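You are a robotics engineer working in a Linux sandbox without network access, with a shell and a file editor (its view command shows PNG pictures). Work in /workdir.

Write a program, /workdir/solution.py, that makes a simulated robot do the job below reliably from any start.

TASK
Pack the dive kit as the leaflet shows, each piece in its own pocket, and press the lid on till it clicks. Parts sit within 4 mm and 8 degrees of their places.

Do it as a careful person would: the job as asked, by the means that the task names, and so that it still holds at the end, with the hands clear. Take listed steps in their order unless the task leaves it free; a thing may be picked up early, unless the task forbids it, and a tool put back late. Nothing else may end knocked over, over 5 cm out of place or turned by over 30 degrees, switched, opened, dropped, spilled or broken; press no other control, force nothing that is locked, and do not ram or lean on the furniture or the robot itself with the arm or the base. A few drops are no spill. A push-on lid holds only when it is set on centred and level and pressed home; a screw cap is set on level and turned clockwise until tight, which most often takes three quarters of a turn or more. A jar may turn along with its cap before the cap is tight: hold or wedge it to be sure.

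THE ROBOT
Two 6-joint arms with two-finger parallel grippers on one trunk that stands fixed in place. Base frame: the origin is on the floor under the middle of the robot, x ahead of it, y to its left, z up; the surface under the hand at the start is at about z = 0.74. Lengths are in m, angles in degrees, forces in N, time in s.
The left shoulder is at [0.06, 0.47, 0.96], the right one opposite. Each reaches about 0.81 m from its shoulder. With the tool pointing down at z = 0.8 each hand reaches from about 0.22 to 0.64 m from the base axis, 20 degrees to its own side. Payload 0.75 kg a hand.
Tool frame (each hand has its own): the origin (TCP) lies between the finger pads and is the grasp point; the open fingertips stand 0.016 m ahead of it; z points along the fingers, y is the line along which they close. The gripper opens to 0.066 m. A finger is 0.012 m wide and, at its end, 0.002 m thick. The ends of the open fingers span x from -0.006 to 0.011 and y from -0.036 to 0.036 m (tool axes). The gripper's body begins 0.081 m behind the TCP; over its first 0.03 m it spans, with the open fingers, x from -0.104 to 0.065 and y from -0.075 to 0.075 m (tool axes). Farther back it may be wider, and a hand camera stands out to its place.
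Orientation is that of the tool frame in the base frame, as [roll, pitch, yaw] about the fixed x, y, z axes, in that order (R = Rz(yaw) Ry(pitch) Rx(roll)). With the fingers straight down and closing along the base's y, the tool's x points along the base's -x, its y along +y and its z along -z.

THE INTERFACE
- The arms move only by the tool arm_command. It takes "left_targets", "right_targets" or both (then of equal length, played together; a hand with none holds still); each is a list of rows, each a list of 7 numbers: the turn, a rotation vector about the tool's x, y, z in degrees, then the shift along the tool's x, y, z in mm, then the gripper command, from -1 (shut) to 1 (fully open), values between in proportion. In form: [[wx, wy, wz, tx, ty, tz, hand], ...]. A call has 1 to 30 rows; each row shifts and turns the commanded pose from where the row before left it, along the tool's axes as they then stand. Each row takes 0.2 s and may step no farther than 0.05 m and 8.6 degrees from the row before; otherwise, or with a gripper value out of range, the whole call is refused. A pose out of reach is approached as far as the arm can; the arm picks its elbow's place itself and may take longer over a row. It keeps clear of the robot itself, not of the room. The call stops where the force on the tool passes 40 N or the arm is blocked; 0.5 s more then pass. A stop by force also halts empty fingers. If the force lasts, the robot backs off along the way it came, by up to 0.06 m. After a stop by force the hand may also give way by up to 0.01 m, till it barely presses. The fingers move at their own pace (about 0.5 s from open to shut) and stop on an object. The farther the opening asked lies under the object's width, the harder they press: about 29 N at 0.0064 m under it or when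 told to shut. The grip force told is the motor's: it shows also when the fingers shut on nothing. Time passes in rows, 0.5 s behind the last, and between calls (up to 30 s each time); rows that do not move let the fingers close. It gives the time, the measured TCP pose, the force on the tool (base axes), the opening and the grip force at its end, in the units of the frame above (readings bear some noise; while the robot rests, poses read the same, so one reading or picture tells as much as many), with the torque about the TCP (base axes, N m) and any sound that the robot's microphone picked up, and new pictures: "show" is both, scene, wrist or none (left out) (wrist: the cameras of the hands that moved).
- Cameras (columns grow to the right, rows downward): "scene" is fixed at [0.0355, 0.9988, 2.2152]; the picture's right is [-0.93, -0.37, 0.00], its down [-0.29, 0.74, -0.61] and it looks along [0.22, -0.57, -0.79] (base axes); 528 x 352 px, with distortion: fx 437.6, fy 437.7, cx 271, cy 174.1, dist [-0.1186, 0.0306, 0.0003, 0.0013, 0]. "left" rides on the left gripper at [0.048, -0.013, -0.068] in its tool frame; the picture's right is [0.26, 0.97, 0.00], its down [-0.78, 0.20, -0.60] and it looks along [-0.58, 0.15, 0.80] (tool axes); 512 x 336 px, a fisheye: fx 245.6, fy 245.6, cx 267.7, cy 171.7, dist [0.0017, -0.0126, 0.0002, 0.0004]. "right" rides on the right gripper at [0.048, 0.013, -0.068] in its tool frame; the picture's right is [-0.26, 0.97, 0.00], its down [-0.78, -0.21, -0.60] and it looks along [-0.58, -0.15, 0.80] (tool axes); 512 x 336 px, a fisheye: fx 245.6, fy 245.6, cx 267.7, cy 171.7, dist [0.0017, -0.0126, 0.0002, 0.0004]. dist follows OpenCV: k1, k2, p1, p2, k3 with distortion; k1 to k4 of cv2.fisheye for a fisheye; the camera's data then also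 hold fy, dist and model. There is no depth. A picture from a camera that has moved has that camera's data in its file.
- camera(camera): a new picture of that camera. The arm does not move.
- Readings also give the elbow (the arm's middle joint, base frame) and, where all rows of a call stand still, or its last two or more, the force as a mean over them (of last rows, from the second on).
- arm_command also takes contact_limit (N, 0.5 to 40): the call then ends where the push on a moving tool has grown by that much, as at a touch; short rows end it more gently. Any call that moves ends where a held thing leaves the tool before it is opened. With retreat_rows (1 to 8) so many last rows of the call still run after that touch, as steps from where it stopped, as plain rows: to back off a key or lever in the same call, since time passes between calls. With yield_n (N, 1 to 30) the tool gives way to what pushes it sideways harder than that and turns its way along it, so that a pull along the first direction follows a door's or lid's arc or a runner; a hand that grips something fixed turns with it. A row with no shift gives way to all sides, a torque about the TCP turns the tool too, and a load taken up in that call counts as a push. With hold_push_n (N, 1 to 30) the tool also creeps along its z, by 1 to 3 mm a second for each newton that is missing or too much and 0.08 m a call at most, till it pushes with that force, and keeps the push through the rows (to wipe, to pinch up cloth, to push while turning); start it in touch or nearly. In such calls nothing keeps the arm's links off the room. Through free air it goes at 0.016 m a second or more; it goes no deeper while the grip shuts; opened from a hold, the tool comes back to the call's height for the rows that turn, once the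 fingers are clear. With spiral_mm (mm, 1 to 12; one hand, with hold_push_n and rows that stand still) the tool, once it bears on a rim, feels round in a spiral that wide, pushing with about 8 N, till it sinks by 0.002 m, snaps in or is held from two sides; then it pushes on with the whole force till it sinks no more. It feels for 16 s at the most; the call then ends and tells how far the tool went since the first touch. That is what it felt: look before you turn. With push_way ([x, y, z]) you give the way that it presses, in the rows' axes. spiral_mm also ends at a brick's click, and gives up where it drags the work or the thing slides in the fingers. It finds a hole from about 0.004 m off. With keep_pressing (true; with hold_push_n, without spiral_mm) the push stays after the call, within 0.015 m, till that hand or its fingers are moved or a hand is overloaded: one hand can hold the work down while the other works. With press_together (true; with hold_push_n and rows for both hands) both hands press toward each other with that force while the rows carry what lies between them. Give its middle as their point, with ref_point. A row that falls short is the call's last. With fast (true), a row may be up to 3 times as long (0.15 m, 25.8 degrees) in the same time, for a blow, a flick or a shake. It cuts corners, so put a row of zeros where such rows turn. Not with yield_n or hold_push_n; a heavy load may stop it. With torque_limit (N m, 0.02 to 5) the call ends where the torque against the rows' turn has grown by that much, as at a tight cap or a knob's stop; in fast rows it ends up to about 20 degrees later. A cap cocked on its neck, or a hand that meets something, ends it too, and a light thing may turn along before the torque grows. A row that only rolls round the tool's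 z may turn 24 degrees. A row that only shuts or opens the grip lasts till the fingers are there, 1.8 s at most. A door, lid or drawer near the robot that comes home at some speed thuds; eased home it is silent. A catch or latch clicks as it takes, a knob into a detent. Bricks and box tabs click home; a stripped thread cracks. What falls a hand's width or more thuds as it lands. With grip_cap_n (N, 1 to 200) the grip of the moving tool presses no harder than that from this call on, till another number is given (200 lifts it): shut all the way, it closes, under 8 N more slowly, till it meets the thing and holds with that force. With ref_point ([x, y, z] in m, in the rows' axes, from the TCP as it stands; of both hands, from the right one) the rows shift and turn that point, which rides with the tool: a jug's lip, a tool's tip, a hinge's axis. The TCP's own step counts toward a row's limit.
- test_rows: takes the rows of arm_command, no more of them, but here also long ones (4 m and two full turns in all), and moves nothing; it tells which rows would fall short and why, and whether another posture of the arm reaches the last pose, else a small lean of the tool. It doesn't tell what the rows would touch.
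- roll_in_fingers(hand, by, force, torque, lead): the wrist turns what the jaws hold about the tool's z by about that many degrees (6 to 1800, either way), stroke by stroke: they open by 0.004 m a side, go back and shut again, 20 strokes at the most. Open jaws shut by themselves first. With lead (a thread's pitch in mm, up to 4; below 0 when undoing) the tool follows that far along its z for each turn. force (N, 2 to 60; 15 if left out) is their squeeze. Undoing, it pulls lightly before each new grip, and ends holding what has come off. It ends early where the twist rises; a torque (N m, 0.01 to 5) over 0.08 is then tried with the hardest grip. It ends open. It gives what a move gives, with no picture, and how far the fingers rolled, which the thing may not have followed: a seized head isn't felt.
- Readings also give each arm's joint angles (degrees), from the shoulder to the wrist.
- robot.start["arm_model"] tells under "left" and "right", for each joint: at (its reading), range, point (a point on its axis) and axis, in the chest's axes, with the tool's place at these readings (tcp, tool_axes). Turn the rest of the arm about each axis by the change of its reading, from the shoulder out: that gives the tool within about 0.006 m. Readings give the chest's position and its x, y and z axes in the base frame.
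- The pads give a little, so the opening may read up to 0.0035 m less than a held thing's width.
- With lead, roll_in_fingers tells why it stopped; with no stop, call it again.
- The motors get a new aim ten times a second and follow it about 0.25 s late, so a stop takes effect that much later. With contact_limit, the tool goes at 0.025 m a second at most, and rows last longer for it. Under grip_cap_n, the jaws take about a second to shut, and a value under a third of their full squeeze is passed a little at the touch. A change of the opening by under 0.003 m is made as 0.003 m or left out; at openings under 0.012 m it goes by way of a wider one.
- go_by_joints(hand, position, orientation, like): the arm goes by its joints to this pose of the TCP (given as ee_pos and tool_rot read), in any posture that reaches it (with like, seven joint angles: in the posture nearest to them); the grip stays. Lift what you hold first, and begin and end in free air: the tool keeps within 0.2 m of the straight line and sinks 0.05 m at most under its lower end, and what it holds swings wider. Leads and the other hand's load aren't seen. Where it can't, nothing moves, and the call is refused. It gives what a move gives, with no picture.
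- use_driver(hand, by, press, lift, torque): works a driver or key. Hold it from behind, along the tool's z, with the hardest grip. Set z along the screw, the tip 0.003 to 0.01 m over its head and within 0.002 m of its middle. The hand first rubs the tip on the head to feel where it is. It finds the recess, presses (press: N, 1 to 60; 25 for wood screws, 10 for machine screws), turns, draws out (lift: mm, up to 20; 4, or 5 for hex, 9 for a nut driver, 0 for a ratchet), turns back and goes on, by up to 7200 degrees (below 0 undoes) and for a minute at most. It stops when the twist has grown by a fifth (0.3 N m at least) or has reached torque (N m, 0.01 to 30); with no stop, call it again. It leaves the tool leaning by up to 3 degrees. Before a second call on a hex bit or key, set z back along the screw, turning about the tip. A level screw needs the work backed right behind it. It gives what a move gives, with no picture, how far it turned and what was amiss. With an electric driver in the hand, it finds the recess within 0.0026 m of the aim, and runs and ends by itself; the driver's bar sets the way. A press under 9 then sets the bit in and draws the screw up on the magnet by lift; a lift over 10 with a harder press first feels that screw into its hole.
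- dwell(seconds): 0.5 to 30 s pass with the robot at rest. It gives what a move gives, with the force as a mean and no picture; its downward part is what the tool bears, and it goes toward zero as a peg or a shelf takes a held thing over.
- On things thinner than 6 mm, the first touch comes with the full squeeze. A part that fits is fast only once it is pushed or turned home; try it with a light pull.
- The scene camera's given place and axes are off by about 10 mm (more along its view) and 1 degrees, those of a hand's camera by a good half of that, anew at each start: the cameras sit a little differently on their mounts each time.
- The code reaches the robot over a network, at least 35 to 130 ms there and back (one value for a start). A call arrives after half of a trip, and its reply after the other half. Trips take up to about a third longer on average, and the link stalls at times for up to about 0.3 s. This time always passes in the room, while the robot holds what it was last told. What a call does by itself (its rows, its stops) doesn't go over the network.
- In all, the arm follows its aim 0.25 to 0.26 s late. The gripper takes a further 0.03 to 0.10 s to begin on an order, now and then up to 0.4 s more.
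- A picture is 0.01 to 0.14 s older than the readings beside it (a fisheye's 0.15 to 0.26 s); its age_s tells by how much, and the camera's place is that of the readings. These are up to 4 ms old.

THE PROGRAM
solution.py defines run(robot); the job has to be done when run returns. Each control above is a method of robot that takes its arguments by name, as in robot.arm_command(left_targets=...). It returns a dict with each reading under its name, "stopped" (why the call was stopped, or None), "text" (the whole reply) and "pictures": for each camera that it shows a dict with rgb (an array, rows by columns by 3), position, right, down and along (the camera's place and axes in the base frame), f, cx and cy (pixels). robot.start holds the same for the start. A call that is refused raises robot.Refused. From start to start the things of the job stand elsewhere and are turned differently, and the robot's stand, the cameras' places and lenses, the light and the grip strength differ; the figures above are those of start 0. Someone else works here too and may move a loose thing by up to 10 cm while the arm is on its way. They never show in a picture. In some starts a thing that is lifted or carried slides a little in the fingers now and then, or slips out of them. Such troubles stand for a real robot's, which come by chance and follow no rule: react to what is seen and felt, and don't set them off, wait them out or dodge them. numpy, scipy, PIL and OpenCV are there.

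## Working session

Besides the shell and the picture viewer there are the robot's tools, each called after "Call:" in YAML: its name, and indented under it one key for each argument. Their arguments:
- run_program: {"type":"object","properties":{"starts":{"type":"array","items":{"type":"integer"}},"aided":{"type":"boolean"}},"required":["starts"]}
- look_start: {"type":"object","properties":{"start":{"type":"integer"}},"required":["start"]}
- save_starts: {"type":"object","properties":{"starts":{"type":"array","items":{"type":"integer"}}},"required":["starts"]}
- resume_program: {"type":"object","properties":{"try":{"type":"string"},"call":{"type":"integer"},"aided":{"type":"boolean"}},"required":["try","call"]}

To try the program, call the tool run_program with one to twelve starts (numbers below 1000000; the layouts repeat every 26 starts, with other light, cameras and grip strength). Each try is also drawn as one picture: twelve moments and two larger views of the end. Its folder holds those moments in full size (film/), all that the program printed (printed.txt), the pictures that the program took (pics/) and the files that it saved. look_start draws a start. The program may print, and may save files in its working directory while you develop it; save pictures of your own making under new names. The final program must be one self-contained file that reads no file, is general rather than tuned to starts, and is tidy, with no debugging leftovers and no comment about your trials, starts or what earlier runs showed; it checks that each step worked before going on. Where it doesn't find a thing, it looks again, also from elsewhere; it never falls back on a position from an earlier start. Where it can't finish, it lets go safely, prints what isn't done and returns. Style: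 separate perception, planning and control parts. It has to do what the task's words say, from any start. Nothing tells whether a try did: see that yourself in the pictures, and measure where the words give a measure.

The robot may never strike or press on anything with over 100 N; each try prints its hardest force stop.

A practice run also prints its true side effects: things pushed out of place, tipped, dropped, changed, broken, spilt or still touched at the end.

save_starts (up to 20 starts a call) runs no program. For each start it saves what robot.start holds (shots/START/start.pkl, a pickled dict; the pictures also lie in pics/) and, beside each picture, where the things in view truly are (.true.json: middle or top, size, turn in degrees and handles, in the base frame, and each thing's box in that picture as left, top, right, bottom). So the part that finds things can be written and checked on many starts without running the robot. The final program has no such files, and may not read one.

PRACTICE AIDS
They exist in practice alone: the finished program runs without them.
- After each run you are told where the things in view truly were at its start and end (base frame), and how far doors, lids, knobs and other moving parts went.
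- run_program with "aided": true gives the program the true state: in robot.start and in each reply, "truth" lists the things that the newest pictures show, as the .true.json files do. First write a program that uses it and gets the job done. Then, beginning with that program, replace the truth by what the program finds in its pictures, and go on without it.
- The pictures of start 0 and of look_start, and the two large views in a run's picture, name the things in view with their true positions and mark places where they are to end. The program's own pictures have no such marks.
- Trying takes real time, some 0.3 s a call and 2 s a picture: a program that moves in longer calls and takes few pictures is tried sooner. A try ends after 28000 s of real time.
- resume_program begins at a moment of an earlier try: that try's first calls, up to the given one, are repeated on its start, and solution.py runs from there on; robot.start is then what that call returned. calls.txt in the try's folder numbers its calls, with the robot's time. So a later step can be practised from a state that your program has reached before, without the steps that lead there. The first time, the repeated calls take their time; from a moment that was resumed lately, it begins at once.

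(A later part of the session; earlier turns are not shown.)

```bash
cd /workdir; cat dev/picrun.py; cat dev/x27.py; cat src/30_vision.py
```

```text
"""offline access to an untraced run, from its pictures alone"""
from replay import *
import json
class PicRun:
    def __init__(s,run):
        s.dir=f'/workdir/runs/{run}/pics/'; s.F=sorted((int(f.split('/')[-1].split('_')[0]),f.split('_')[-1][:-4]) for f in glob.glob(s.dir+'*.png') if 'scene' not in f)
        s.arms={}; s.nominal={}
        for h in ('left','right'):
            p=s.pic(0,h); T=pic_pose(p)@inverse(NOM[h]); a=s.arms[h]=Arm(FakeRobot(s.reply(0,h,66)),h)
    def pic(s,i,h):
        p=json.load(open(f'{s.dir}{i:03d}_{h}.json')); p['rgb']=cv2.imread(f'{s.dir}{i:03d}_{h}.png')[...,::-1].copy(); return p
    def reply(s,i,h,opening):
        p=s.pic(i,h); T=pic_pose(p)@inverse(NOM[h])
        return {h+'_ee_pos':T[:3,3]/1000,h+'_tool_rot':Rotation.from_matrix(T[:3,:3]).as_euler('xyz',degrees=True),h+'_gripper_width':opening/1000,h+'_joint angles':np.zeros(7),'text':'','pictures':{h:p},'clock':0}
    def view(s,i,opening=66):
        h=dict(s.F)[i]; a=s.arms[h]; a.read(s.reply(i,h,opening)); v=a.view(); v.arm=a; v.tool=a.tool; v.call=i; return v
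    def ready(s,case,last,verbose=True):
        for h,a in s.arms.items():
            I=[i for i,g in s.F if g==h and 0<i<=last]
            nom=a.mount; a.mount=find_mount(a.lens,a.mount,[(s.pic(i,h)['rgb'],o) for i,o in zip(I,(16,40,66))]); a.finger_masks={}
            print(h,'mount',twist_between(nom,a.mount)); c=case; Q=[]
            for k,i in enumerate(I[3:]):
                v=s.view(i); f=find_case(v) if not a.sightings else acquire_case(v,c); Q.append((i,round(f.quality,2)))
                if f.quality>0.6:
                    a.sightings.append(Sighting(v,f)); c=calibrate([a],pose((*f.pose[:2,3],FOAM_TOP),(0,0,heading(f.pose[:3,0]))))[0]
            print(Q)
        s.case,m=calibrate(list(s.arms.values()),c); print('misfits',m,s.case[:3,3],heading(s.case[:3,0])); [print(h,a.kinematics.offsets,twist_between(np.eye(4),a.kinematics.flange)) for h,a in s.arms.items()]
from picrun import *
R=PicRun('030_start116'); R.ready(None,47); b=Bench(R.case); K=KN['housing']
V=[R.view(98),R.view(99)]
f=b.identify(K,carry(b.case,(90,-146,-20)),V); print('housing',f.quality,carry(inverse(b.case),f.pose[:3,3]),heading(f.pose[:3,0]))
p=Part(K,f.pose); b.parts=[p]; v=R.view(102); print(b.confirm(p,v),twist_between(f.pose,p.pose)); ims=[draw(v,[(K.shape,p.pose),(CASE,b.case)],1.5)]
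v0=R.view(114,57); grasp=inverse(p.pose)@v0.tool; print('grasp tip',carry(grasp,TIP),twist_between(pose(),grasp)); ims.append(draw(v0,[(K.shape,p.pose),(CASE,b.case)],1.5))
for i in (116,149,151,196):
    v=R.view(i,57); fit,slid=fit_in_hand(K.shape,v,v.tool,grasp,v0); p.pose=fit.pose; c=b.refit_case([v]); cf=fit_shape(CASE,b.case,[v],(8,5,3,2,2),spread(5,5,5,1,1,1),[(K.shape,p.pose)])
    print(i,'q%.2f'%fit.quality,slid,twist_between(v.tool@inverse(grasp),fit.pose),'case',twist_between(b.case,c),'free q%.2f'%cf.quality,twist_between(b.case,cf.pose),v.joints)
    if slid: grasp=inverse(fit.pose)@v.tool; v0=v
    ims.append(draw(v,[(K.shape,p.pose),(CASE,c)],1.5))
save('c20',ims,2)


# ======================================================================
# Perception: pictures and the fitting of shapes to their edges
# ======================================================================

HUES = {YELLOW: (48, 16), GREEN: (148, 28), BLUE: (220, 18), RED: (357, 12),
        PURPLE: (280, 28), ORANGE: (27, 12)}


def tone_match(colour, tone):
    """How well colours, relative to the grey of the work board, fit a tone: 0 to 1."""
    high, low = colour.max(-1), colour.min(-1)
    saturation = (high - low) / (high + 0.08)
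    if tone == DARK:
        return ramp(high, 0.72, 0.5) * ramp(high - low, 0.3, 0.18)
    if tone == WHITE:
        return ramp(low, 0.5, 0.85) * ramp(saturation, 0.26, 0.16)
    if tone == SILVER:
        return ramp(low, 0.35, 0.6) * ramp(saturation, 0.3, 0.2)
    if tone not in HUES:
        return np.full(high.shape, 0.5)
    red, green, blue = np.moveaxis(colour, -1, 0)
    hue = np.degrees(np.arctan2(np.sqrt(3) * (green - blue), 2 * red - green - blue))
    centre, width = HUES[tone]
    vivid = ramp(saturation, 0.32 if tone == BLUE else 0.25, 0.45)
    return ramp(np.abs(wrap(hue - centre)), 1.4 * width, 0.8 * width) * vivid


def tones_match(colour, tones):
    """tone_match with one tone for each row of colours."""
    result = np.empty(colour.shape[:-1])
    for tone in np.unique(tones):
        result[tones == tone] = tone_match(colour[tones == tone], tone)
    return result


class Lens:
    """A hand camera's fisheye projection."""

    def __init__(self, picture):
        self.focal = np.array([picture['f'], picture['fy']])
        self.centre = np.array([picture['cx'], picture['cy']])
        self.distortion = np.array(picture['dist'])
        height, width = picture['rgb'].shape[:2]
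        self.size = np.array([width, height])
        self.grid = self.rays(np.dstack(np.meshgrid(np.arange(width), np.arange(height))))
        lit = (picture['rgb'].max(2) > 8).astype(np.uint8)
        radius = norm(self.grid[..., :2])
        rim = np.quantile(radius[lit > 0], 0.997)
        self.field = cv2.erode((radius < rim).astype(np.uint8), np.ones((7, 7)), borderValue=0) > 0

    def stretch(self, angle):
        return 1 + np.polyval(np.append(self.distortion[::-1], 0), angle * angle)

    def pixels(self, points):
        side = norm(points[..., :2]) + 1e-9
        angle = np.arctan2(side, points[..., 2])
        scale = angle * self.stretch(angle) / side
        return self.centre + self.focal * points[..., :2] * scale[..., None]

    def rays(self, pixels):
        flat = (pixels - self.centre) / self.focal
        bent = angle = norm(flat) + 1e-9
        for _ in range(6):
            angle = bent / self.stretch(angle)
        return np.concatenate([flat * (np.sin(angle) / bent)[..., None],
                               np.cos(angle)[..., None]], -1)

    def within(self, pixels, mask):
        column, row = np.moveaxis(np.clip(pixels.round().astype(int), 0, self.size - 1), -1, 0)
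        return mask[row, column]

    def cover(self, shape, placed, margin):
        """The pixels that a shape, at a pose in the camera's frame, covers."""
        covered = np.zeros(self.size[::-1], np.uint8)
        into_shape = inverse(placed)
        far = carry(into_shape, self.grid[1::3, 1::3].reshape(-1, 3) * 1000.0)
        coarse = shape.blocks(into_shape[:3, 3], far, 0.0).reshape(self.grid[1::3, 1::3].shape[:2])
        coarse = np.kron(coarse, np.ones((3, 3), np.uint8))[:self.size[1], :self.size[0]]
        covered[:coarse.shape[0], :coarse.shape[1]] = coarse
        return cv2.dilate(covered, cv2.getStructuringElement(cv2.MORPH_ELLIPSE, (2 * margin + 1,) * 2)) > 0


class View:
    """One picture with the camera's pose, the joint readings and the usable pixels."""

    def __init__(self, rgb, lens, camera, clear, joints=None):
        self.lens, self.camera, self.joints = lens, camera, joints
        self.clear = clear
        self.colour = rgb / self.neutral_grey(rgb)

    def neutral_grey(self, rgb):
        """The commonest pale, unsaturated colour, as a reference for exposure and colour cast."""
        colours = rgb[::3, ::3][self.clear[::3, ::3]].astype(np.float32)
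        high = colours.max(1)
        pale = (high - colours.min(1) < 0.17 * high) & (high > 0.6 * np.quantile(high, 0.8))
        return np.median(colours[pale] if pale.sum() > 300 else colours, 0) + 1.0

    def pixels(self, points):
        return self.lens.pixels(carry(inverse(self.camera), points))

    def usable(self, pixels):
        return self.lens.within(pixels, self.clear)

    def sample(self, pixels, image=None):
        flat = pixels.astype(np.float32).reshape(-1, 2)
        grid = np.resize(flat, (len(flat) // 1000 + 1, 1000, 2))
        values = cv2.remap(self.colour if image is None else image, grid, None, cv2.INTER_LINEAR)
        return values.reshape(1000 * len(grid), -1)[:len(flat)].reshape(pixels.shape[:-1] + (-1,))

    @cached_property
    def background(self):
        """How pale the surroundings of each pixel are."""
        pale = np.where(self.clear, self.colour.min(2), 1.0)
        return cv2.medianBlur(np.clip(128 * pale, 0, 255).astype(np.uint8), 81) / np.float32(128)


def hidden(view, points, others, margin=0.0):
    """Which points the others, pairs of a body and its pose, hide from the camera."""
    eye = view.camera[:3, 3]
    result = np.zeros(len(points), bool)
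    for body, placed in others:
        near = norm(np.cross(unit(points - eye), placed[:3, 3] - eye)) < body.extent + 2
        if near.any():
            into_body = inverse(placed)
            result[near] |= body.blocks(carry(into_body, eye), carry(into_body, points[near]), margin)
    return result


@dataclass
class Matches:
    """Contour points, each with the plane through the camera in which its edge was seen."""
    point: np.ndarray
    plane: np.ndarray
    weight: np.ndarray
    worth: np.ndarray       # what each point counts for the fit's quality
    expected: float         # the worth of all points that ought to show
    whole: float            # and of all that would with nothing in the way

    def residuals(self, view, placed):
        """Distances from the seen edges in pixels, and their change with a nudge of the pose."""
        points = carry(placed, self.point)
        sight = points - view.camera[:3, 3]
        slope = self.plane @ view.camera[:3, :3].T * (view.lens.focal[0] / norm(sight))[:, None]
        turning = np.radians(np.cross(points - placed[:3, 3], slope))
        return dot(sight, slope), np.hstack([slope, turning])


def match_edges(view, shape, placed, reach, others=()):
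    """Look for each contour point's edge within reach pixels across it."""
    eye = carry(inverse(placed), view.camera[:3, 3])
    contour = shape.contour(eye, placed[2, :3])
    points = carry(placed, contour.point)
    length = norm(np.cross(contour.tangent, unit(contour.point - eye)))
    whole = length[contour.certain].sum()
    shown = view.usable(view.pixels(points)) & ~hidden(view, points, others)
    shown &= contour.certain | (reach <= 3)
    contour, length = contour[shown], length[shown]
    if not shown.any():
        return Matches(contour.point, contour.point, length, length, 0.0, whole)
    seen_from = inverse(view.camera) @ placed
    points = carry(seen_from, contour.point)
    pixel_size = norm(points)[:, None] / view.lens.focal[0]
    outward = contour.outward @ seen_from[:3, :3].T * pixel_size
    tangent = contour.tangent @ seen_from[:3, :3].T * pixel_size
    centre = view.lens.pixels(points)
    across = view.lens.pixels(points + outward) - centre
    along = unit(view.lens.pixels(points + tangent) - centre)
    steps = np.arange(-reach - 1.5, reach + 1.51, 0.5)
    line = centre[:, None] + across[:, None] * steps[:, None]
    profile = view.sample(line[:, :, None] + along[:, None, None] * np.arange(-1, 2)[:, None]).mean(2)
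    contrast = norm(profile[:, 2:] - profile[:, :-2])
    peak, before, after = contrast[:, 2:-2], contrast[:, 1:-3], contrast[:, 3:-1]
    fitting = tones_match(profile, contour.tone)
    toned = fitting[:, :-6] * (1 - 0.6 * fitting[:, 6:])
    toned[~contour.certain | (contour.tone == ANY)] = 0.5
    dim = contour.tone == DIM
    toned[dim] = ramp((profile[dim, 5:-1] - profile[dim, 1:-5]).mean(-1), 0.0, 0.1) - 0.1
    strength = ramp(peak, 0.02, 0.2) ** 0.5 * (0.1 + toned) * ((peak >= before) & (peak > after))
    strength *= view.usable(line[:, 3:-3])
    best = (strength * np.exp(-(steps[3:-3] / reach) ** 2)).argmax(1)
    peak, before, after, strength = (values[np.arange(len(best)), best]
                                     for values in (peak, before, after, strength))
    offset = steps[3:-3][best] + 0.25 * (before - after) / np.minimum(before - 2 * peak + after, -1e-6)
    plane = unit(np.cross(tangent, points + outward * offset[:, None]))
    found = strength > 0.1
    weight = ramp(strength, 0.0, 0.5) * np.where(contour.certain, 1.0, 0.4) * length
    worth = ramp(strength, 0.1, 0.25) * contour.certain * length
    return Matches(contour.point[found], plane[found], weight[found], worth[found],
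                   length[contour.certain].sum(), whole)


@dataclass
class Fit:
    pose: np.ndarray
    information: np.ndarray     # what the pictures alone tell about a nudge of the pose
    quality: float              # share of the visible contour that lies on fitting edges
    shown: float                # share of the contour that is visible
    support: float              # number of visible contour points

    @property
    def evidence(self):
        """How much more of the views this fit explains than chance would."""
        return self.support * (self.quality - 0.3)


def strongest(fits):
    return max([Fit(np.eye(4), np.zeros((6, 6)), 0.0, 0.0, 0.0), *fits], key=lambda fit: fit.evidence)


LOOSE = spread(15, 15, 15, 15, 15, 15)
SHIFT_ONLY = spread(0.3, 0.3, 0.3, 0.01, 0.01, 0.01)
CAMERA_PLAY = 0.9


def adjust(matches, placed, reach, prior, anchor):
    """The pose that best suits pairs of matches and their view; stray edges count ever less."""
    weight = np.concatenate([match.weight for match, _ in matches])
    for scale in (0.6 * reach, 0.4 * reach, 0.25 * reach):
        residual, slope = map(np.concatenate, zip(*(
            match.residuals(view, placed) for match, view in matches)))
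        trusted = slope.T * (weight / (1 + (residual / scale) ** 2))
        information = trusted @ slope
        step = -np.linalg.solve(information + prior,
                                trusted @ residual + prior @ twist_between(anchor, placed))
        placed = nudge(placed, step)
    close = ramp(np.abs(residual + slope @ step), 1.3, 0.7)
    agreeing = close @ np.concatenate([match.worth for match, _ in matches])
    expected, whole = np.sum([(match.expected, match.whole) for match, _ in matches], 0)
    return Fit(placed, information, agreeing / (expected + 3.0), expected / (whole + 1e-9), expected)


def fit_shape(shape, guess, views, reaches=(8, 5, 3, 2, 2), prior=LOOSE, others=(), anchor=None):
    """Move a shape until its contours lie on the edges in the views; prior ties it to anchor.

    Of several views, each may give way a little, as the cameras' places are not known exactly.
    """
    placed, anchor = guess, guess if anchor is None else anchor
    eased = [copy.copy(view) for view in views]
    for reach in reaches:
        matches = [(match_edges(view, shape, placed, reach, others), view) for view in eased]
        fit = adjust(matches, placed, reach, prior, anchor)
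        placed = fit.pose
        for (match, view), given in zip(matches, views) if len(views) > 1 and reach <= 5 else ():
            alone = adjust([(match, view)], placed, reach, SHIFT_ONLY, placed).pose
            shift = (view.camera - given.camera + placed - alone)[:3, 3]
            view.camera = pose(shift * CAMERA_PLAY / max(norm(shift), CAMERA_PLAY)) @ given.camera
    return fit


def score_poses(shape, candidates, shifts, views, width, others=()):
    """Share of the contour that has a fitting edge within width mm, for each pose and shift."""
    agreeing, expected = np.zeros((2, len(candidates), len(shifts)))
    for view, (index, placed) in itertools.product(views, enumerate(candidates)):
        contour = shape.contour(carry(inverse(placed), view.camera[:3, 3]), placed[2, :3])
        contour = contour[contour.certain]
        contour = contour[::len(contour.point) // 70 + 1]
        if not len(contour.point):
            continue
        points = carry(placed, contour.point)[:, None] + shifts
        across = (contour.outward @ placed[:3, :3].T * width)[:, None]
        pixels = view.pixels(np.stack([points - across, points + across], 1))
        seen = view.usable(pixels).all(1) & ~hidden(view, points[:, len(shifts) // 2], others)[:, None]
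        colour = view.sample(pixels)
        fitting = tones_match(colour, contour.tone)
        edge = ramp(norm(colour[:, 0] - colour[:, 1]), 0.05, 0.35)
        agreeing[index] += (seen * edge * fitting[:, 0] * (1 - 0.5 * fitting[:, 1])).sum(0)
        expected[index] += seen.sum(0)
    return agreeing / (expected + 12.0)


def level_shifts(reach, step):
    steps = np.arange(-int(reach / step), int(reach / step) + 1) * step
    return at_height(np.dstack(np.meshgrid(steps, steps)).reshape(-1, 2), 0)


def best_guesses(shape, candidates, shifts, views, width, count, others=(), allowed=True):
    """The most promising of the shifted candidates that are not alike, as pairs of score and pose."""
    scores = allowed * score_poses(shape, candidates, shifts, views, width, others)
    guesses, scores = pose(shifts[scores.argmax(1)]) @ np.array(candidates), scores.max(1)
    chosen = []
    while len(chosen) < count and scores.max() >= 0:
        chosen.append((scores.max(), guesses[scores.argmax()]))
        distances, angles = gap(chosen[-1][1], guesses)
        scores[(distances < 2 * width) & (angles < 10)] = -1.0
    return chosen
```

```bash
cd /workdir; cat src/64_worker.py; cat src/60_arm.py
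```

```text
# ======================================================================
# Control: looking, picking and placing
# ======================================================================

@dataclass
class Hold:
    """A part in a hand."""
    part: Part
    arm: Arm
    width: float
    grasp: np.ndarray       # the tool's pose in the part's frame, as taken or as last slid to
    view: View              # of the part in that grasp
    origin: np.ndarray      # the tool's pose when it took the part
    sure: bool              # whether the grasp is square, and known well enough for a pocket
    quality: float = 0.0    # of the last fit in that grasp


class Worker:
    """Moves one arm at a time among the things on the table."""

    LOOK_OUTS = [(500, 0), (500, 160), (500, -160), (380, 0)]

    def __init__(self, robot):
        self.arms = [Arm(robot, side) for side in ('left', 'right')]
        self.bench = Bench(pose((*self.LOOK_OUTS[0], FOAM_TOP), (0, 0, -90)))
        self.active, self.hold = None, None
        self.surveyed_from = []

    @property
    def clock(self):
        return max(arm.reply['clock'] for arm in self.arms)

    def travel(self, arm, joints, opening=None, show=False):
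        """Go round all known things to some joint values, with the other arm parked."""
        if self.active not in (None, arm):
            self.park()
        self.active = arm
        obstacles = self.bench.obstacles(self.hold and self.hold.part)
        centres, radii = gripper_balls(opening or arm.opening)
        if opening:
            if clearance(arm.tool[None], (centres, radii), obstacles)[0] < 8:
                arm.rise(30)
            arm.grip = opening
        if self.hold:
            held, sizes = self.hold.part.kind.shape.balls
            centres = np.vstack([centres, carry(inverse(self.hold.grasp), held)])
            radii = np.append(radii, sizes)
        route = plan_route(arm.kinematics, arm.joints, joints, (centres, radii), obstacles)
        arm.follow(route, rest=3 if show else 0, show=show)
        return arm.view() if show else None

    def hover(self, arm, tool, opening=None):
        """Go to just above a tool pose and look."""
        joints = arm.kinematics.joints(tool)
        if np.isnan(joints).any():
            raise Setback('the place is out of reach')
        view = self.travel(arm, joints, opening, show=True)
        arm.go_by_joints(arm.command)
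        return view

    def park(self):
        if self.active:
            self.travel(self.active, self.active.home, FULL_OPENING)
            self.active = None

    def tour(self, arm, stops):
        """Views from those of the stops that the arm gets to."""
        stops = list(stops)
        while stops:
            nearest = np.abs(np.array(stops) - arm.joints).max(1).argmin()
            try:
                yield self.travel(arm, stops.pop(nearest), FULL_OPENING, show=True)
            except Setback as setback:
                self.recover(setback)

    def get_ready(self):
        """Calibrate the cameras and the arms, and find the case; returns the views of it."""
        for arm in self.arms:
            arm.go_by_joints(arm.home)
            pictures = []
            for opening in (16.0, 40.0, FULL_OPENING):
                arm.set_grip(opening, show=True)
                pictures.append((arm.reply['pictures'][arm.side]['rgb'], arm.opening))
            arm.mount, arm.finger_masks = find_mount(arm.lens, arm.mount, pictures), {}
        taken = [(arm, view) for arm in self.arms for view in self.sight_case(arm)]
        case, misfits = calibrate(self.arms, self.bench.case)
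        for arm, some in zip(self.arms, np.split(misfits, [len(self.arms[0].sightings)])):
            arm.sightings = [sighting for sighting, misfit in zip(arm.sightings, some)
                             if misfit < max(3.0, 2.5 * np.median(some))]
        self.bench = Bench(calibrate(self.arms, case)[0])
        for arm, view in taken:
            view.camera = arm.kinematics.tool(view.joints) @ arm.mount
        return [view for _, view in taken]

    def sight_case(self, arm):
        """Look out for the case, then see it from many postures of one arm."""
        def note(view, fit):
            if fit.quality > 0.6:
                arm.sightings.append(Sighting(view, fit))
                level = pose((*fit.pose[:2, 3], FOAM_TOP), (0, 0, heading(fit.pose[:3, 0])))
                self.bench = Bench(calibrate([arm], level)[0])

        for x, y in self.LOOK_OUTS:
            stops = viewpoints(arm, np.array([x, y, FOAM_TOP]), 300, self.bench.obstacles(), 59.0)
            if len(stops) and not arm.sightings:
                upright = arm.kinematics.tool(stops)[:, 2, 2]
                for view in self.tour(arm, [stops[(np.abs(stops[:, 5]) / 90 + 3 * upright).argmin()]]):
                    note(view, find_case(view))
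        if not arm.sightings:
            raise Setback('the case is nowhere to be seen')
        target = self.bench.case[:3, 3] - 25 * arm.kinematics.sign * Y_AXIS
        stops = np.vstack([viewpoints(arm, target, distance, self.bench.obstacles(), 59.0, 24.0)
                           for distance in (170, 230)])
        views = []
        for view in self.tour(arm, stops[most_varied(stops * (3, 3, 2, 1, 1, 0.5), 9)]):
            note(view, acquire_case(view, self.bench.case))
            views.append(view)
        return views

    def survey(self, distance):
        """Views of the whole table, from other places than last time."""
        points = self.bench.open_ground(25.0, 12.0)
        across = carry(inverse(self.bench.frame), points)[:, 0]
        obstacles, views = self.bench.obstacles() + [self.ceiling()], []
        for arm, side, count in zip(self.arms, (across < 60, across > -60), (4, 8)):
            targets = points[side][most_varied(points[side], 3 * count)]
            stops = covering_views(arm, points[side], targets, distance, obstacles, count, self.surveyed_from)
            views += self.tour(arm, stops)
        self.surveyed_from = [view.camera[:3, 3] for view in views]
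        return views

    def ceiling(self):
        """A body that stands for whatever may be on the table unseen."""
        return TABLE, raised(self.bench.frame, 60.0)

    def inspect(self, place, radius=20.0, distance=150.0, count=2):
        """Views of the surroundings of a place, by the arm that is best placed for them."""
        obstacles = self.bench.obstacles() + [self.ceiling()] * bool(self.bench.missing())
        arm = max(self.arms, key=lambda arm: 25 * (arm is self.active) + min(
            60, len(viewpoints(arm, place, 1.25 * distance, obstacles, 33.0))))
        points = place + level_shifts(radius, radius / 3)
        targets = [place] if radius < 50 else place + level_shifts(radius / 2, radius / 2)
        return list(self.tour(arm, covering_views(arm, points, targets, distance, obstacles, count)))

    def pinch(self, part, pickup):
        """Bring the open fingers down round a part and shut them on it."""
        arm, width = pickup.arm, pickup.width
        tool = part.pose @ pickup.tool
        way_up = unit(Z_AXIS - tool[2, 1] * tool[:3, 1])
        view = self.hover(arm, pose(LIFT * way_up) @ tool, pickup.opening)
        if not part.packed and not self.bench.confirm(part, view):
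            raise Setback(f'the {part.kind.name} is not where it was')
        tool = part.pose @ pickup.tool
        for height in (22, 13, 6, 2, 0):
            arm.step_to(pose(height * way_up) @ tool, TIP)
            if arm.error(pose(height * way_up) @ tool, TIP)[2] < -9:
                raise Setback(f'the fingers met something on their way to the {part.kind.name}')
        arm.settle(tool, TIP, 1.0, 1.5, tries=4)
        arm.set_grip(max(width - 10, 0), show=True)
        if not width - 3.0 < arm.opening < (pickup.opening - 2 if pickup.skew else width + 1.5):
            raise Setback(f'the fingers did not get hold of the {part.kind.name}')

    def pick(self, part, pickup):
        """Take a part and lift it."""
        arm = pickup.arm
        self.pinch(part, pickup)
        part.packed = False
        if pickup.skew:
            grasp = inverse(fit_in_pinch(part, arm.view(), carry(arm.tool, TIP), pickup.skew)) @ arm.tool
        else:
            grasp = squared_up(inverse(part.pose) @ arm.tool, pickup.tool)
        self.hold = Hold(part, arm, pickup.width, grasp, arm.view(), arm.tool, sure=not pickup.skew)
        arm.load = part.kind.weight
        arm.rise(LIFT)
        self.check_grip()

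    def check_grip(self):
        if self.hold.arm.opening < self.hold.width - 5:
            raise Setback(f'the {self.hold.part.kind.name} slipped out of the fingers')

    def check_hold(self, view):
        """Update the held part's pose from a view; tells whether it has moved in the fingers."""
        self.check_grip()
        hold = self.hold
        tool = hold.arm.kinematics.tool(view.joints)
        fit, slid = fit_in_hand(hold.part.kind.shape, view, tool, hold.grasp, hold.view)
        hold.part.pose = hold.arm.tool @ inverse(tool) @ fit.pose
        moved = slid or fit.quality < hold.quality - 0.2
        hold.quality = 0.0 if moved else fit.quality
        if slid:
            hold.grasp, hold.view = inverse(fit.pose) @ tool, view
        elif moved:
            hold.sure = False
        return moved

    def bring_over(self, target):
        """Carry the held part to just above a pose; the view from there, unless the part moved."""
        view = self.hover(self.hold.arm, raised(target @ self.hold.grasp, LIFT))
        return None if self.check_hold(view) else view

    def aim(self, target):
        """The tool pose that puts the held part at a pose, and its snug end in the tool's frame."""
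        part, arm = self.hold.part, self.hold.arm
        tool = target @ inverse(part.pose) @ arm.tool
        end = np.append(target[:2, 3], part.kind.shape.bottom(target) + part.kind.lead)
        return tool, carry(inverse(tool), end)

    def put_down(self, site):
        tool, focus = self.aim(site)
        self.hold.arm.lower(raised(tool, 3.0), focus, 9, 0, 0.4)
        if self.hold.arm.lower(tool, focus, 3, 3, 0.0) > (6 if self.hold.sure else 20):
            self.bench.blocked.append(site[:3, 3])
            raise Setback(f'the {self.hold.part.kind.name} met something on its way down')
        self.hold.part.pose = site
        self.let_go()

    def insert(self, goal, view, offset, patient=True):
        """One try to get the held part down to a pose in the case; tells whether it went in.

        Unless patient, a part that stops short counts as in if it is well past the rim.
        """
        arm, kind = self.hold.arm, self.hold.part.kind
        goal = self.bench.refit_case([view]) @ pose(offset) @ inverse(self.bench.case) @ goal
        tool, focus = self.aim(goal)
        rim = FOAM_TOP - kind.shape.bottom(goal) - kind.lead
        inward = unit((arm.kinematics.shoulder - goal[:3, 3]) * (1, 1, 0))
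        beyond = 1 if kind.lead else 6
        arm.clicks = 0
        if arm.lower(raised(tool, rim + 4), focus, 6, 0, 0.4) > 7:
            return False
        for shift in (0.0, 0.7):
            aimed = pose(shift * inward) @ tool
            arm.settle(raised(aimed, rim + 2.5), focus, 0.3, 0.9, tries=14)
            left = arm.lower(aimed, focus, 4, beyond, 0.0)
            on_rim = left > 3.2 and abs(left - rim) < 4
            if not on_rim or arm.clicks:
                break
        if on_rim and kind is not LID:
            arm.feel_for_opening()
            left = arm.lower(tool, focus, 4, beyond, 0.0)
            if norm(arm.error(tool, focus)[:2]) > 4:
                return False
        if left > (3.2 if patient else max(3.2, rim - 5)) and not (kind is LID and arm.clicks):
            return False
        if kind.lead and left < -2:
            arm.settle(tool, TIP, 0.5, 2.0, tries=4)
        self.hold.part.pose = goal
        return True

    def let_go(self, rise=True):
        arm = self.hold.arm
        arm.load = 0.0
        arm.follow([arm.joints])
        opening, self.hold = opening_for(max(self.hold.width, arm.opening)), None
        arm.set_grip(opening)
        if rise:
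            arm.rise(LIFT, show=True)

    def put_back(self):
        """Set the held part down where it was taken from."""
        arm, part, origin = self.hold.arm, self.hold.part, self.hold.origin
        self.hover(arm, raised(origin, LIFT))
        arm.lower(origin, TIP, 5, 3, 0.0)
        part.pose = arm.tool @ inverse(self.hold.grasp)
        self.let_go()

    def press_lid(self, arm, lid):
        """With a finger on either side of the handle, press ever harder; tells whether it clicked."""
        arm.set_grip(30.0)
        try:
            tool = raised(arm.tool, lid.pose[2, 3] + LID_PLATE - carry(arm.tool, TIP)[2])
            arm.lower(tool, TIP, 5, 3, 0.0)
            touch = arm.joints
            for push in range(8, 39, 5):
                if not arm.clicks:
                    arm.load = -push
                    arm.send([touch - arm.slack(touch, np.eye(6)[1])] * 4)
            arm.load = 0.0
            arm.rise(LIFT + 15)
        except Setback as setback:
            self.recover(setback)
        return arm.clicks > 0

    def recover(self, setback):
        print(f'Setback: {setback}')
        for _ in range(3 * (self.active is not None)):
            try:
                return self.get_clear()
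            except Setback as further:
                print(f'Setback: {further}')

    def get_clear(self):
        """Get the hand clear of the work and find out what it holds."""
        arm, hold = self.active, self.hold
        arm.load = max(arm.load, 0.0)
        arm.relax()
        if hold:
            arm.set_grip(arm.grip)
            hold.part.pose = arm.tool @ inverse(hold.grasp)
            if arm.opening < hold.width - 5:
                hold.part.pose[2, 3] = self.bench.level(hold.part.pose[None, :3, 3])[0] + 10
                self.bench.forget(hold.part)
                self.hold, arm.load = None, 0.0
        elif arm.grip < arm.opening - 2:
            arm.set_grip(opening_for(arm.opening))
        if carry(arm.tool, TIP)[2] < FOAM_TOP + 50:
            arm.rise(LIFT)


# ======================================================================
# Control: one arm
# ======================================================================

class Setback(Exception):
    """A step did not work out, and has to be tried anew."""


class Arm:
    """Drives one arm in joint space, making up for the friction of its soft joints."""

    MOST_ROWS = 30
    FRICTION = np.array([0.15, 1.1, 0.35, 0.08, 0.15, 0.12])
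    SAG = np.array([0.0, 0.0, 0.25, 0.0, 0.15, 0.0])
    SAG_BY_REACH = np.array([0.0, 0.0028, 0.0, 0.0, 0.0, 0.0])
    COMPLIANCE = np.array([0.24, 0.17, 0.12, 0.4, 0.3, 0.4])      # degrees for each N m
    STICKS_WITHIN = np.array([0.15, 0.12, 0.3, 0.0, 0.0, 0.0])

    def __init__(self, robot, side):
        self.robot, self.side = robot, side
        self.kinematics = Kinematics(side)
        self.grip = FULL_OPENING
        self.clicks = 0
        self.read(robot.start)
        self.command = self.joints.copy()
        self.trim = np.zeros(6)
        self.load = 0.0     # N that pull the fingertips down; negative for a push against them
        picture = robot.start['pictures'][side]
        self.lens = Lens(picture)
        camera = frame(picture['right'], picture['down'], 1000 * np.array(picture['position']))
        camera[:3, :3] = Rotation.from_matrix(camera[:3, :3]).as_matrix()
        self.mount = inverse(self.reading) @ camera
        self.home = self.kinematics.ideal_joints(
            pose((360, -380 * self.kinematics.sign, 980), (0, -15, 0)) @ POINTING_DOWN)
        self.finger_masks = {}
        self.sightings = []

    def read(self, reply):
        self.reading = pose(1000 * np.array(reply[self.side + '_ee_pos']))
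        self.reading[:3, :3] = Rotation.from_euler(
            'xyz', reply[self.side + '_tool_rot'], degrees=True).as_matrix()
        self.joints = self.kinematics.ideal_joints(self.reading)
        if np.isnan(self.joints).any():
            self.joints = np.delete(reply[self.side + '_joint angles'], 2)
        self.opening = 1000 * reply[self.side + '_gripper_width']
        self.clicks += any(sound in line for line in reply['text'].splitlines() if line.startswith('heard')
                           for sound in ('snap', 'click'))
        self.reply = reply

    @property
    def tool(self):
        return self.kinematics.tool(self.joints)

    def rows(self, commands):
        """Rows for arm_command that lead through the joint commands, split where too long."""
        rows, last = [], self.command
        grip = float(np.clip(2 * self.grip / FULL_OPENING - 1, -1, 1))
        for command in commands:
            for count in itertools.count(1):
                tools = self.kinematics.ideal_tool(np.linspace(last, command, count + 1))
                steps = twist_between(np.eye(4), inverse(tools[:-1]) @ tools[1:])
                if norm(steps[:, :3]).max() < 45 and norm(steps[:, 3:]).max() < 8:
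                    break
            rows += [[*step[3:].tolist(), *step[:3].tolist(), grip] for step in steps]
            last = command
        return rows

    def send(self, commands, show=False, **options):
        rows = self.rows(commands)
        self.command = np.array(commands[-1])
        for first in range(0, len(rows), self.MOST_ROWS):
            if show and first + self.MOST_ROWS >= len(rows):
                options['show'] = 'wrist'
            targets = {self.side + '_targets': rows[first:first + self.MOST_ROWS]}
            try:
                self.read(self.robot.arm_command(**targets, **options))
            except self.robot.Refused as refusal:
                self.command = self.joints.copy()
                raise Setback(f'a move was refused: {refusal}') from refusal
            if self.reply['stopped'] or 'out of reach' in self.reply['text']:
                if not self.reply['stopped']:
                    self.kinematics.denied.append(self.command)
                self.command = self.joints.copy()
                raise Setback(self.reply['stopped'] or 'a pose was out of reach')
        if np.abs(self.joints - self.command).max() > 8:
            raise Setback('the arm did not follow')

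    def go_by_joints(self, joints):
        """An absolute move, after which the commanded pose is known exactly."""
        tool = self.kinematics.ideal_tool(joints)
        try:
            self.read(self.robot.go_by_joints(
                hand=self.side, position=(tool[:3, 3] / 1000).tolist(),
                orientation=Rotation.from_matrix(tool[:3, :3]).as_euler('xyz', degrees=True).tolist(),
                like=np.insert(joints, 2, 0.0).tolist()))
        except self.robot.Refused:
            return
        self.command = np.array(joints)

    def relax(self):
        """Command the arm to stay where it is, without pressing on anything."""
        self.go_by_joints(self.joints - self.slack(self.joints, 0))

    def slack(self, joints, direction):
        """How far the joints stay from their command when they last moved in these directions."""
        frames = np.stack(self.kinematics.chain(joints), -3)
        places = frames[..., :3, 3]
        reach = norm((places[..., 4, :] - self.kinematics.shoulder)[..., :2])[..., None]
        axes = np.einsum('...jab,jb->...ja', frames[..., :6, :3, :3], self.kinematics.axes)
        torques = -self.load * np.cross(axes, places[..., 6:, :] - places[..., :6, :])[..., 2] / 1000
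        return (self.SAG + self.SAG_BY_REACH * reach + self.COMPLIANCE * torques + self.trim
                - self.FRICTION * direction)

    def follow(self, path, rest=0, show=False, **options):
        """Lead the joints themselves, not just their commands, along a path."""
        path = np.array(path)
        direction = np.tanh(np.diff(path, axis=0, prepend=[self.joints]) / 0.03)
        commands = list(path - self.slack(path, direction))
        self.send(commands + commands[-1:] * rest, show, **options)

    def step_to(self, target, focus, learning=0.4):
        """One short move towards a tool pose, leaving small errors to the wrist's finer joints.

        The focus is the point of the tool's frame whose place counts most.
        """
        change = self.kinematics.joints(target) - self.joints
        if np.isnan(change).any():
            raise Setback('out of reach')
        free = np.abs(change) >= self.STICKS_WITHIN
        free[1] &= not -0.6 < change[1] < 0
        if not free.all():
            slopes = self.kinematics.jacobian(self.joints)
            slopes[:3] += np.radians(np.cross(slopes[3:].T, self.tool[:3, :3] @ focus)).T
            weights = np.array([1.0, 1.0, 0.3, 0.5, 0.5, 0.8])
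            slopes *= weights[:, None]
            damped = np.vstack([slopes[:, free], 0.1 * np.eye(free.sum())])
            wanted = np.append(weights * self.error(target, focus), np.zeros(free.sum()))
            change = np.zeros(6)
            change[free] = np.linalg.lstsq(damped, wanted, rcond=None)[0]
        goal = self.joints + change
        count = int(np.abs(change).max() / 2.5) + 1
        self.follow(np.linspace(self.joints, goal, count + 1)[1:], rest=1)
        self.trim = np.clip(self.trim + learning * free * np.clip(self.joints - goal, -0.5, 0.5), -1, 1)

    def error(self, target, focus):
        """The twist about the focus that would bring the tool to the target."""
        return twist_between(self.tool @ pose(focus), target @ pose(focus))

    def settle(self, target, focus, sideways, upright, tries):
        """Step until the focus is within tolerances of its target, which widen from try to try."""
        for attempt in range(tries):
            error, leeway = self.error(target, focus), 1 + 0.15 * attempt
            if max(norm(error[:2]) / sideways, abs(error[2]) / upright) < leeway and norm(error[3:]) < 1.2:
                break
            self.step_to(target, focus)

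    def lower(self, target, focus, step, beyond, learning):
        """Step down to a tool pose, aiming up to beyond below it; the height left if something stops it."""
        aim = height = -self.error(target, focus)[2]
        while height > 1.0 and aim > -beyond:
            aim = max(min(aim, height) - step, -beyond if aim < 1.0 else 0.0)
            self.step_to(raised(target, aim), focus, learning)
            before, height = height, -self.error(target, focus)[2]
            if height - aim > 5.5 and before - height < 1.2:
                break
        return height

    def feel_for_opening(self):
        """Let a held thing that bears on a rim search its way in."""
        self.read(self.robot.arm_command(
            **{self.side + '_targets': self.rows([self.command] * 2)},
            hold_push_n=4, spiral_mm=4, push_way=(-self.tool[2, :3]).tolist()))
        self.relax()

    def rise(self, height, show=False):
        """Go straight up, as far as the arm reaches."""
        path = tool_line(self.kinematics, self.tool, raised(self.tool, height))
        path = path[np.cumprod(self.kinematics.margin(path) > -1) > 0]
        self.follow(path if len(path) else [self.joints], rest=2, show=show)

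    def set_grip(self, opening, show=False):
        self.grip = opening
        self.send([self.command] * 4, show)

    def clear_pixels(self, opening):
        """The part of the picture that the fingers leave free."""
        opening = round(opening)
        if opening not in self.finger_masks:
            self.finger_masks[opening] = self.lens.cover(whole_fingers(opening), inverse(self.mount), 3)
        return self.lens.field & ~self.finger_masks[opening]

    def view(self):
        """The picture that came with the last reply."""
        return View(self.reply['pictures'][self.side]['rgb'], self.lens, self.tool @ self.mount,
                    self.clear_pixels(self.opening), self.joints)
```

```bash
cd /workdir; cat src/70_job.py; ls runs/030_start116/; head -30 runs/030_start116/calls.txt | cut -c1-200; cat runs/030_start116/printed.txt | cut -c1-200 | head -60; ls runs/030_start116/pics | head -40
```

```text
# ======================================================================
# The job
# ======================================================================

class Job:
    """Packs the parts in the leaflet's order, checks them all, and closes the case."""

    ROUNDS, ATTEMPTS = 5, 10
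    TIME_LIMIT = 4200.0     # in s; about twice what the job takes
    MOST_LEAN = 2.0
    OFFSETS = [(0, 0, 0), (0, 0, 0), (1.5, 0, 0), (-1.5, 0, 0), (0, 1.5, 0), (0, -1.5, 0)]

    def __init__(self, robot):
        self.worker = Worker(robot)
        self.seats = [(kind, seat_in(pocket, kind)) for kind in KIT for pocket in POCKETS[kind.name]]
        self.packed = [None] * len(self.seats)
        self.closed = False

    @property
    def bench(self):
        return self.worker.bench

    def has_time(self):
        return self.worker.clock < self.TIME_LIMIT

    def undone(self):
        return [index for index, part in enumerate(self.packed) if not (part and part.packed)]

    def run(self):
        views = self.worker.get_ready()
        self.bench.find_leaflet(views)
        self.survey(280.0, views)
        for rounds_left in reversed(range(self.ROUNDS)):
            for index in self.undone():
                self.packed[index] = self.fit(*self.seats[index])
            if not self.has_time():
                return
            self.check_kit(strict=rounds_left > 1)
            if not self.undone():
                self.closed = self.fit(LID, LID_SEAT) is not None
                return

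    def survey(self, distance, views=()):
        views = self.worker.survey(distance) + list(views)
        if self.bench.leaflet[0] is not LEAFLET:
            self.bench.find_leaflet(views)
        self.bench.review(views, self.bench.case[:3, 3], radius=np.inf)
        for thorough in (False, True):
            self.bench.search(views, thorough=thorough)
        self.bench.lost = []

    def account(self, views):
        """Find what has gone missing: in the views at hand, about its last place, or anywhere."""
        bench = self.bench
        bench.search(views)
        for place in list(bench.lost):
            if bench.missing():
                views = self.worker.inspect(place, radius=110.0, distance=230.0, count=3)
                bench.review(views, place)
                bench.search(views)
                bench.search(views, [place], thorough=True)
        if bench.missing() and self.has_time():
            self.survey(230.0)
        bench.lost = []

    def locate(self, kind, seat, skips):
        """A loose part of a kind, if any, freshly measured: the nearest to a seat, but for some skips."""
        bench = self.bench
        for _ in range(4):
            if bench.lost or all(part.packed for part in bench.of_kind(kind)):
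                self.account([])
            loose = sorted((part for part in bench.of_kind(kind) if not part.packed),
                           key=lambda part: gap(part.pose, bench.case @ seat)[0])
            if not loose:
                break
            part = loose[skips % len(loose)]
            views = self.worker.inspect(carry(part.pose, kind.grips[0].middle))
            if not bench.remeasure(part, views):
                bench.forget(part)
            bench.review(views, part.pose[:3, 3], part)
            if bench.lost:
                self.account(views)
            if part in bench.parts:
                return part
        print(f'The {kind.name} cannot be found.')
        return None

    def transfer(self, part, seat):
        return Transfer(part, *release_poses(part.kind, self.bench.case @ seat), self.worker.arms, self.bench)

    def fit(self, kind, seat):
        """Get a part of a kind into a seat in the case; the part, if that worked."""
        worker, bench = self.worker, self.bench
        shunned, skips = [], 0
        for _ in range(self.ATTEMPTS):
            if skips > needed(kind) or not self.has_time():
                break
            try:
                part = worker.hold.part if worker.hold else self.locate(kind, seat, skips)
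                if part is None:
                    break
                if kind is not LID and not worker.hold and bench.is_at_seat(kind, part.pose, seat):
                    part.packed = True
                    return part
                transfer = self.transfer(part, seat)
                if not worker.hold:
                    pickup = transfer.first_grasp(part.pose, shunned)
                    if pickup is None:
                        skips += 1
                        raise Setback(f'no hand can take the {kind.name}')
                    shunned.append(part.pose @ pickup.tool)
                    worker.pick(part, pickup)
                arrived = self.deliver(transfer)
                shunned.clear()
                if arrived and self.finish(part, seat):
                    return part
            except Setback as setback:
                worker.recover(setback)
        self.empty_hands()
        return None

    def deliver(self, transfer, to_goal=True):
        """Bring the held part to its goal or to a place for a new grasp; tells if it is at the goal."""
        worker, offsets = self.worker, list(self.OFFSETS)
        for _ in range(len(offsets) + 4):
            hold = worker.hold
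            hold.sure &= bool(offsets)
            target, is_goal = transfer.next_place(hold.arm, hold.grasp, hold.width, to_goal and hold.sure)
            if target is None:
                break
            view = worker.bring_over(target)
            if view and not is_goal:
                worker.put_down(target)
                return False
            patient = len(offsets) == len(self.OFFSETS)
            if view and worker.insert(target, view, offsets.pop(0), patient):
                return True
        worker.put_back()
        raise Setback(f'the {transfer.kind.name} has to be taken anew')

    def finish(self, part, seat):
        """Let go of a part that is in its place; tells whether it then sits as it should."""
        worker, arm = self.worker, self.worker.hold.arm
        worker.let_go(rise=part.kind is not LID)
        if part.kind is LID:
            return worker.press_lid(arm, part)
        return self.check_seat(part, seat, [arm.view()])

    def check_seat(self, part, seat, views):
        """Whether a part is packed; where the views leave doubt, it is looked at from elsewhere."""
        part.packed = False
        if views:
            self.bench.check_plainly(part, seat, views)
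        if not part.packed:
            self.bench.settle_doubt(part, seat, self.worker.inspect(self.bench.mouth(seat), count=3))
        return part.packed

    def check_kit(self, strict):
        """Look over the case again, and mark what no longer sits right as loose."""
        bench = self.bench
        views = self.worker.inspect(bench.case[:3, 3], radius=120.0, distance=190.0, count=4)
        bench.case = bench.refit_case(views)
        for part, (_, seat) in zip(self.packed, self.seats):
            if part and part.packed:
                if part.kind.lead and strict:
                    self.take_out_leaning(part, seat)
                else:
                    self.check_seat(part, seat, bench.best_views(views, bench.mouth(seat), part))

    def take_out_leaning(self, part, seat):
        """If a packed part leans on its thin end, lay it on the board to be packed anew."""
        worker, bench = self.worker, self.bench
        if not self.check_seat(part, seat, []) or norm(bench.lean(part, seat)) < self.MOST_LEAN:
            return
        part.pose = pose(0.5 * bench.lean(part, seat)) @ bench.case @ seat
        transfer = self.transfer(part, seat)
        pickup = transfer.first_grasp(part.pose, to_goal=False)
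        try:
            if pickup:
                worker.pick(part, pickup)
                self.deliver(transfer, to_goal=False)
        except Setback as setback:
            part.packed = False
            worker.recover(setback)
            self.empty_hands()

    def empty_hands(self):
        for _ in range(2):
            try:
                if self.worker.hold:
                    self.worker.put_back()
            except Setback as setback:
                self.worker.recover(setback)

    def report(self):
        names = [self.seats[index][0].name for index in self.undone()]
        if names:
            print('Not packed:', ', '.join(names))
        print('The kit is packed and the lid has clicked home.' if self.closed else 'The lid is not on.')


def run(robot):
    job = Job(robot)
    for step in (job.run, job.empty_hands, job.worker.park):
        try:
            step()
        except Setback as setback:
            job.worker.recover(setback)
    job.report()
calls.txt
film
film.png
pics
printed.txt
solution.py
1 2.1 s go_by_joints
2 3.7 s arm_command
3 5.3 s arm_command
4 6.9 s arm_command
5 8.3 s go_by_joints
6 9.9 s arm_command
7 12.0 s arm_command
8 13.6 s arm_command
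9 16.9 s arm_command
10 22.2 s arm_command
11 27.6 s arm_command
12 30.7 s arm_command
13 33.8 s arm_command
14 37.9 s arm_command
15 44.7 s arm_command
16 49.9 s arm_command
17 52.5 s arm_command
18 55.5 s arm_command
19 60.1 s arm_command
20 65.5 s arm_command
21 68.8 s arm_command
22 74.3 s arm_command
23 77.7 s arm_command
24 82.7 s arm_command
25 86.7 s arm_command
26 89.2 s arm_command
27 91.8 s arm_command
28 95.1 s arm_command
29 101.9 s arm_command
30 108.5 s arm_command
Setback: the housing has to be taken anew
Setback: the fingers met something on their way to the housing
Setback: no hand can take the camera
Setback: no hand can take the camera
Setback: the fingers met something on their way to the float
Setback: the fingers met something on their way to the float
Setback: the float is not where it was
Setback: the fingers met something on their way to the float
Setback: the fingers met something on their way to the float
Setback: the fingers met something on their way to the float
Setback: the fingers met something on their way to the float
Setback: the fingers met something on their way to the float
Setback: stopped in row 5 (right hand): the held thing left the tool; the commanded pose is now the measured one
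Setback: the fingers met something on their way to the float
Setback: the battery is not where it was
Not packed: housing, camera, float
The lid is not on.
000_left.json
000_left.png
000_right.json
000_right.png
000_scene.json
000_scene.png
002_left.json
002_left.png
003_left.json
003_left.png
005_left.json
005_left.png
007_right.json
007_right.png
008_right.json
008_right.png
010_right.json
010_right.png
011_left.json
011_left.png
012_left.json
012_left.png
014_left.json
014_left.png
016_left.json
016_left.png
017_left.json
017_left.png
019_left.json
019_left.png
022_left.json
022_left.png
024_left.json
024_left.png
025_left.json
025_left.png
027_left.json
027_left.png
030_right.json
030_right.png
```

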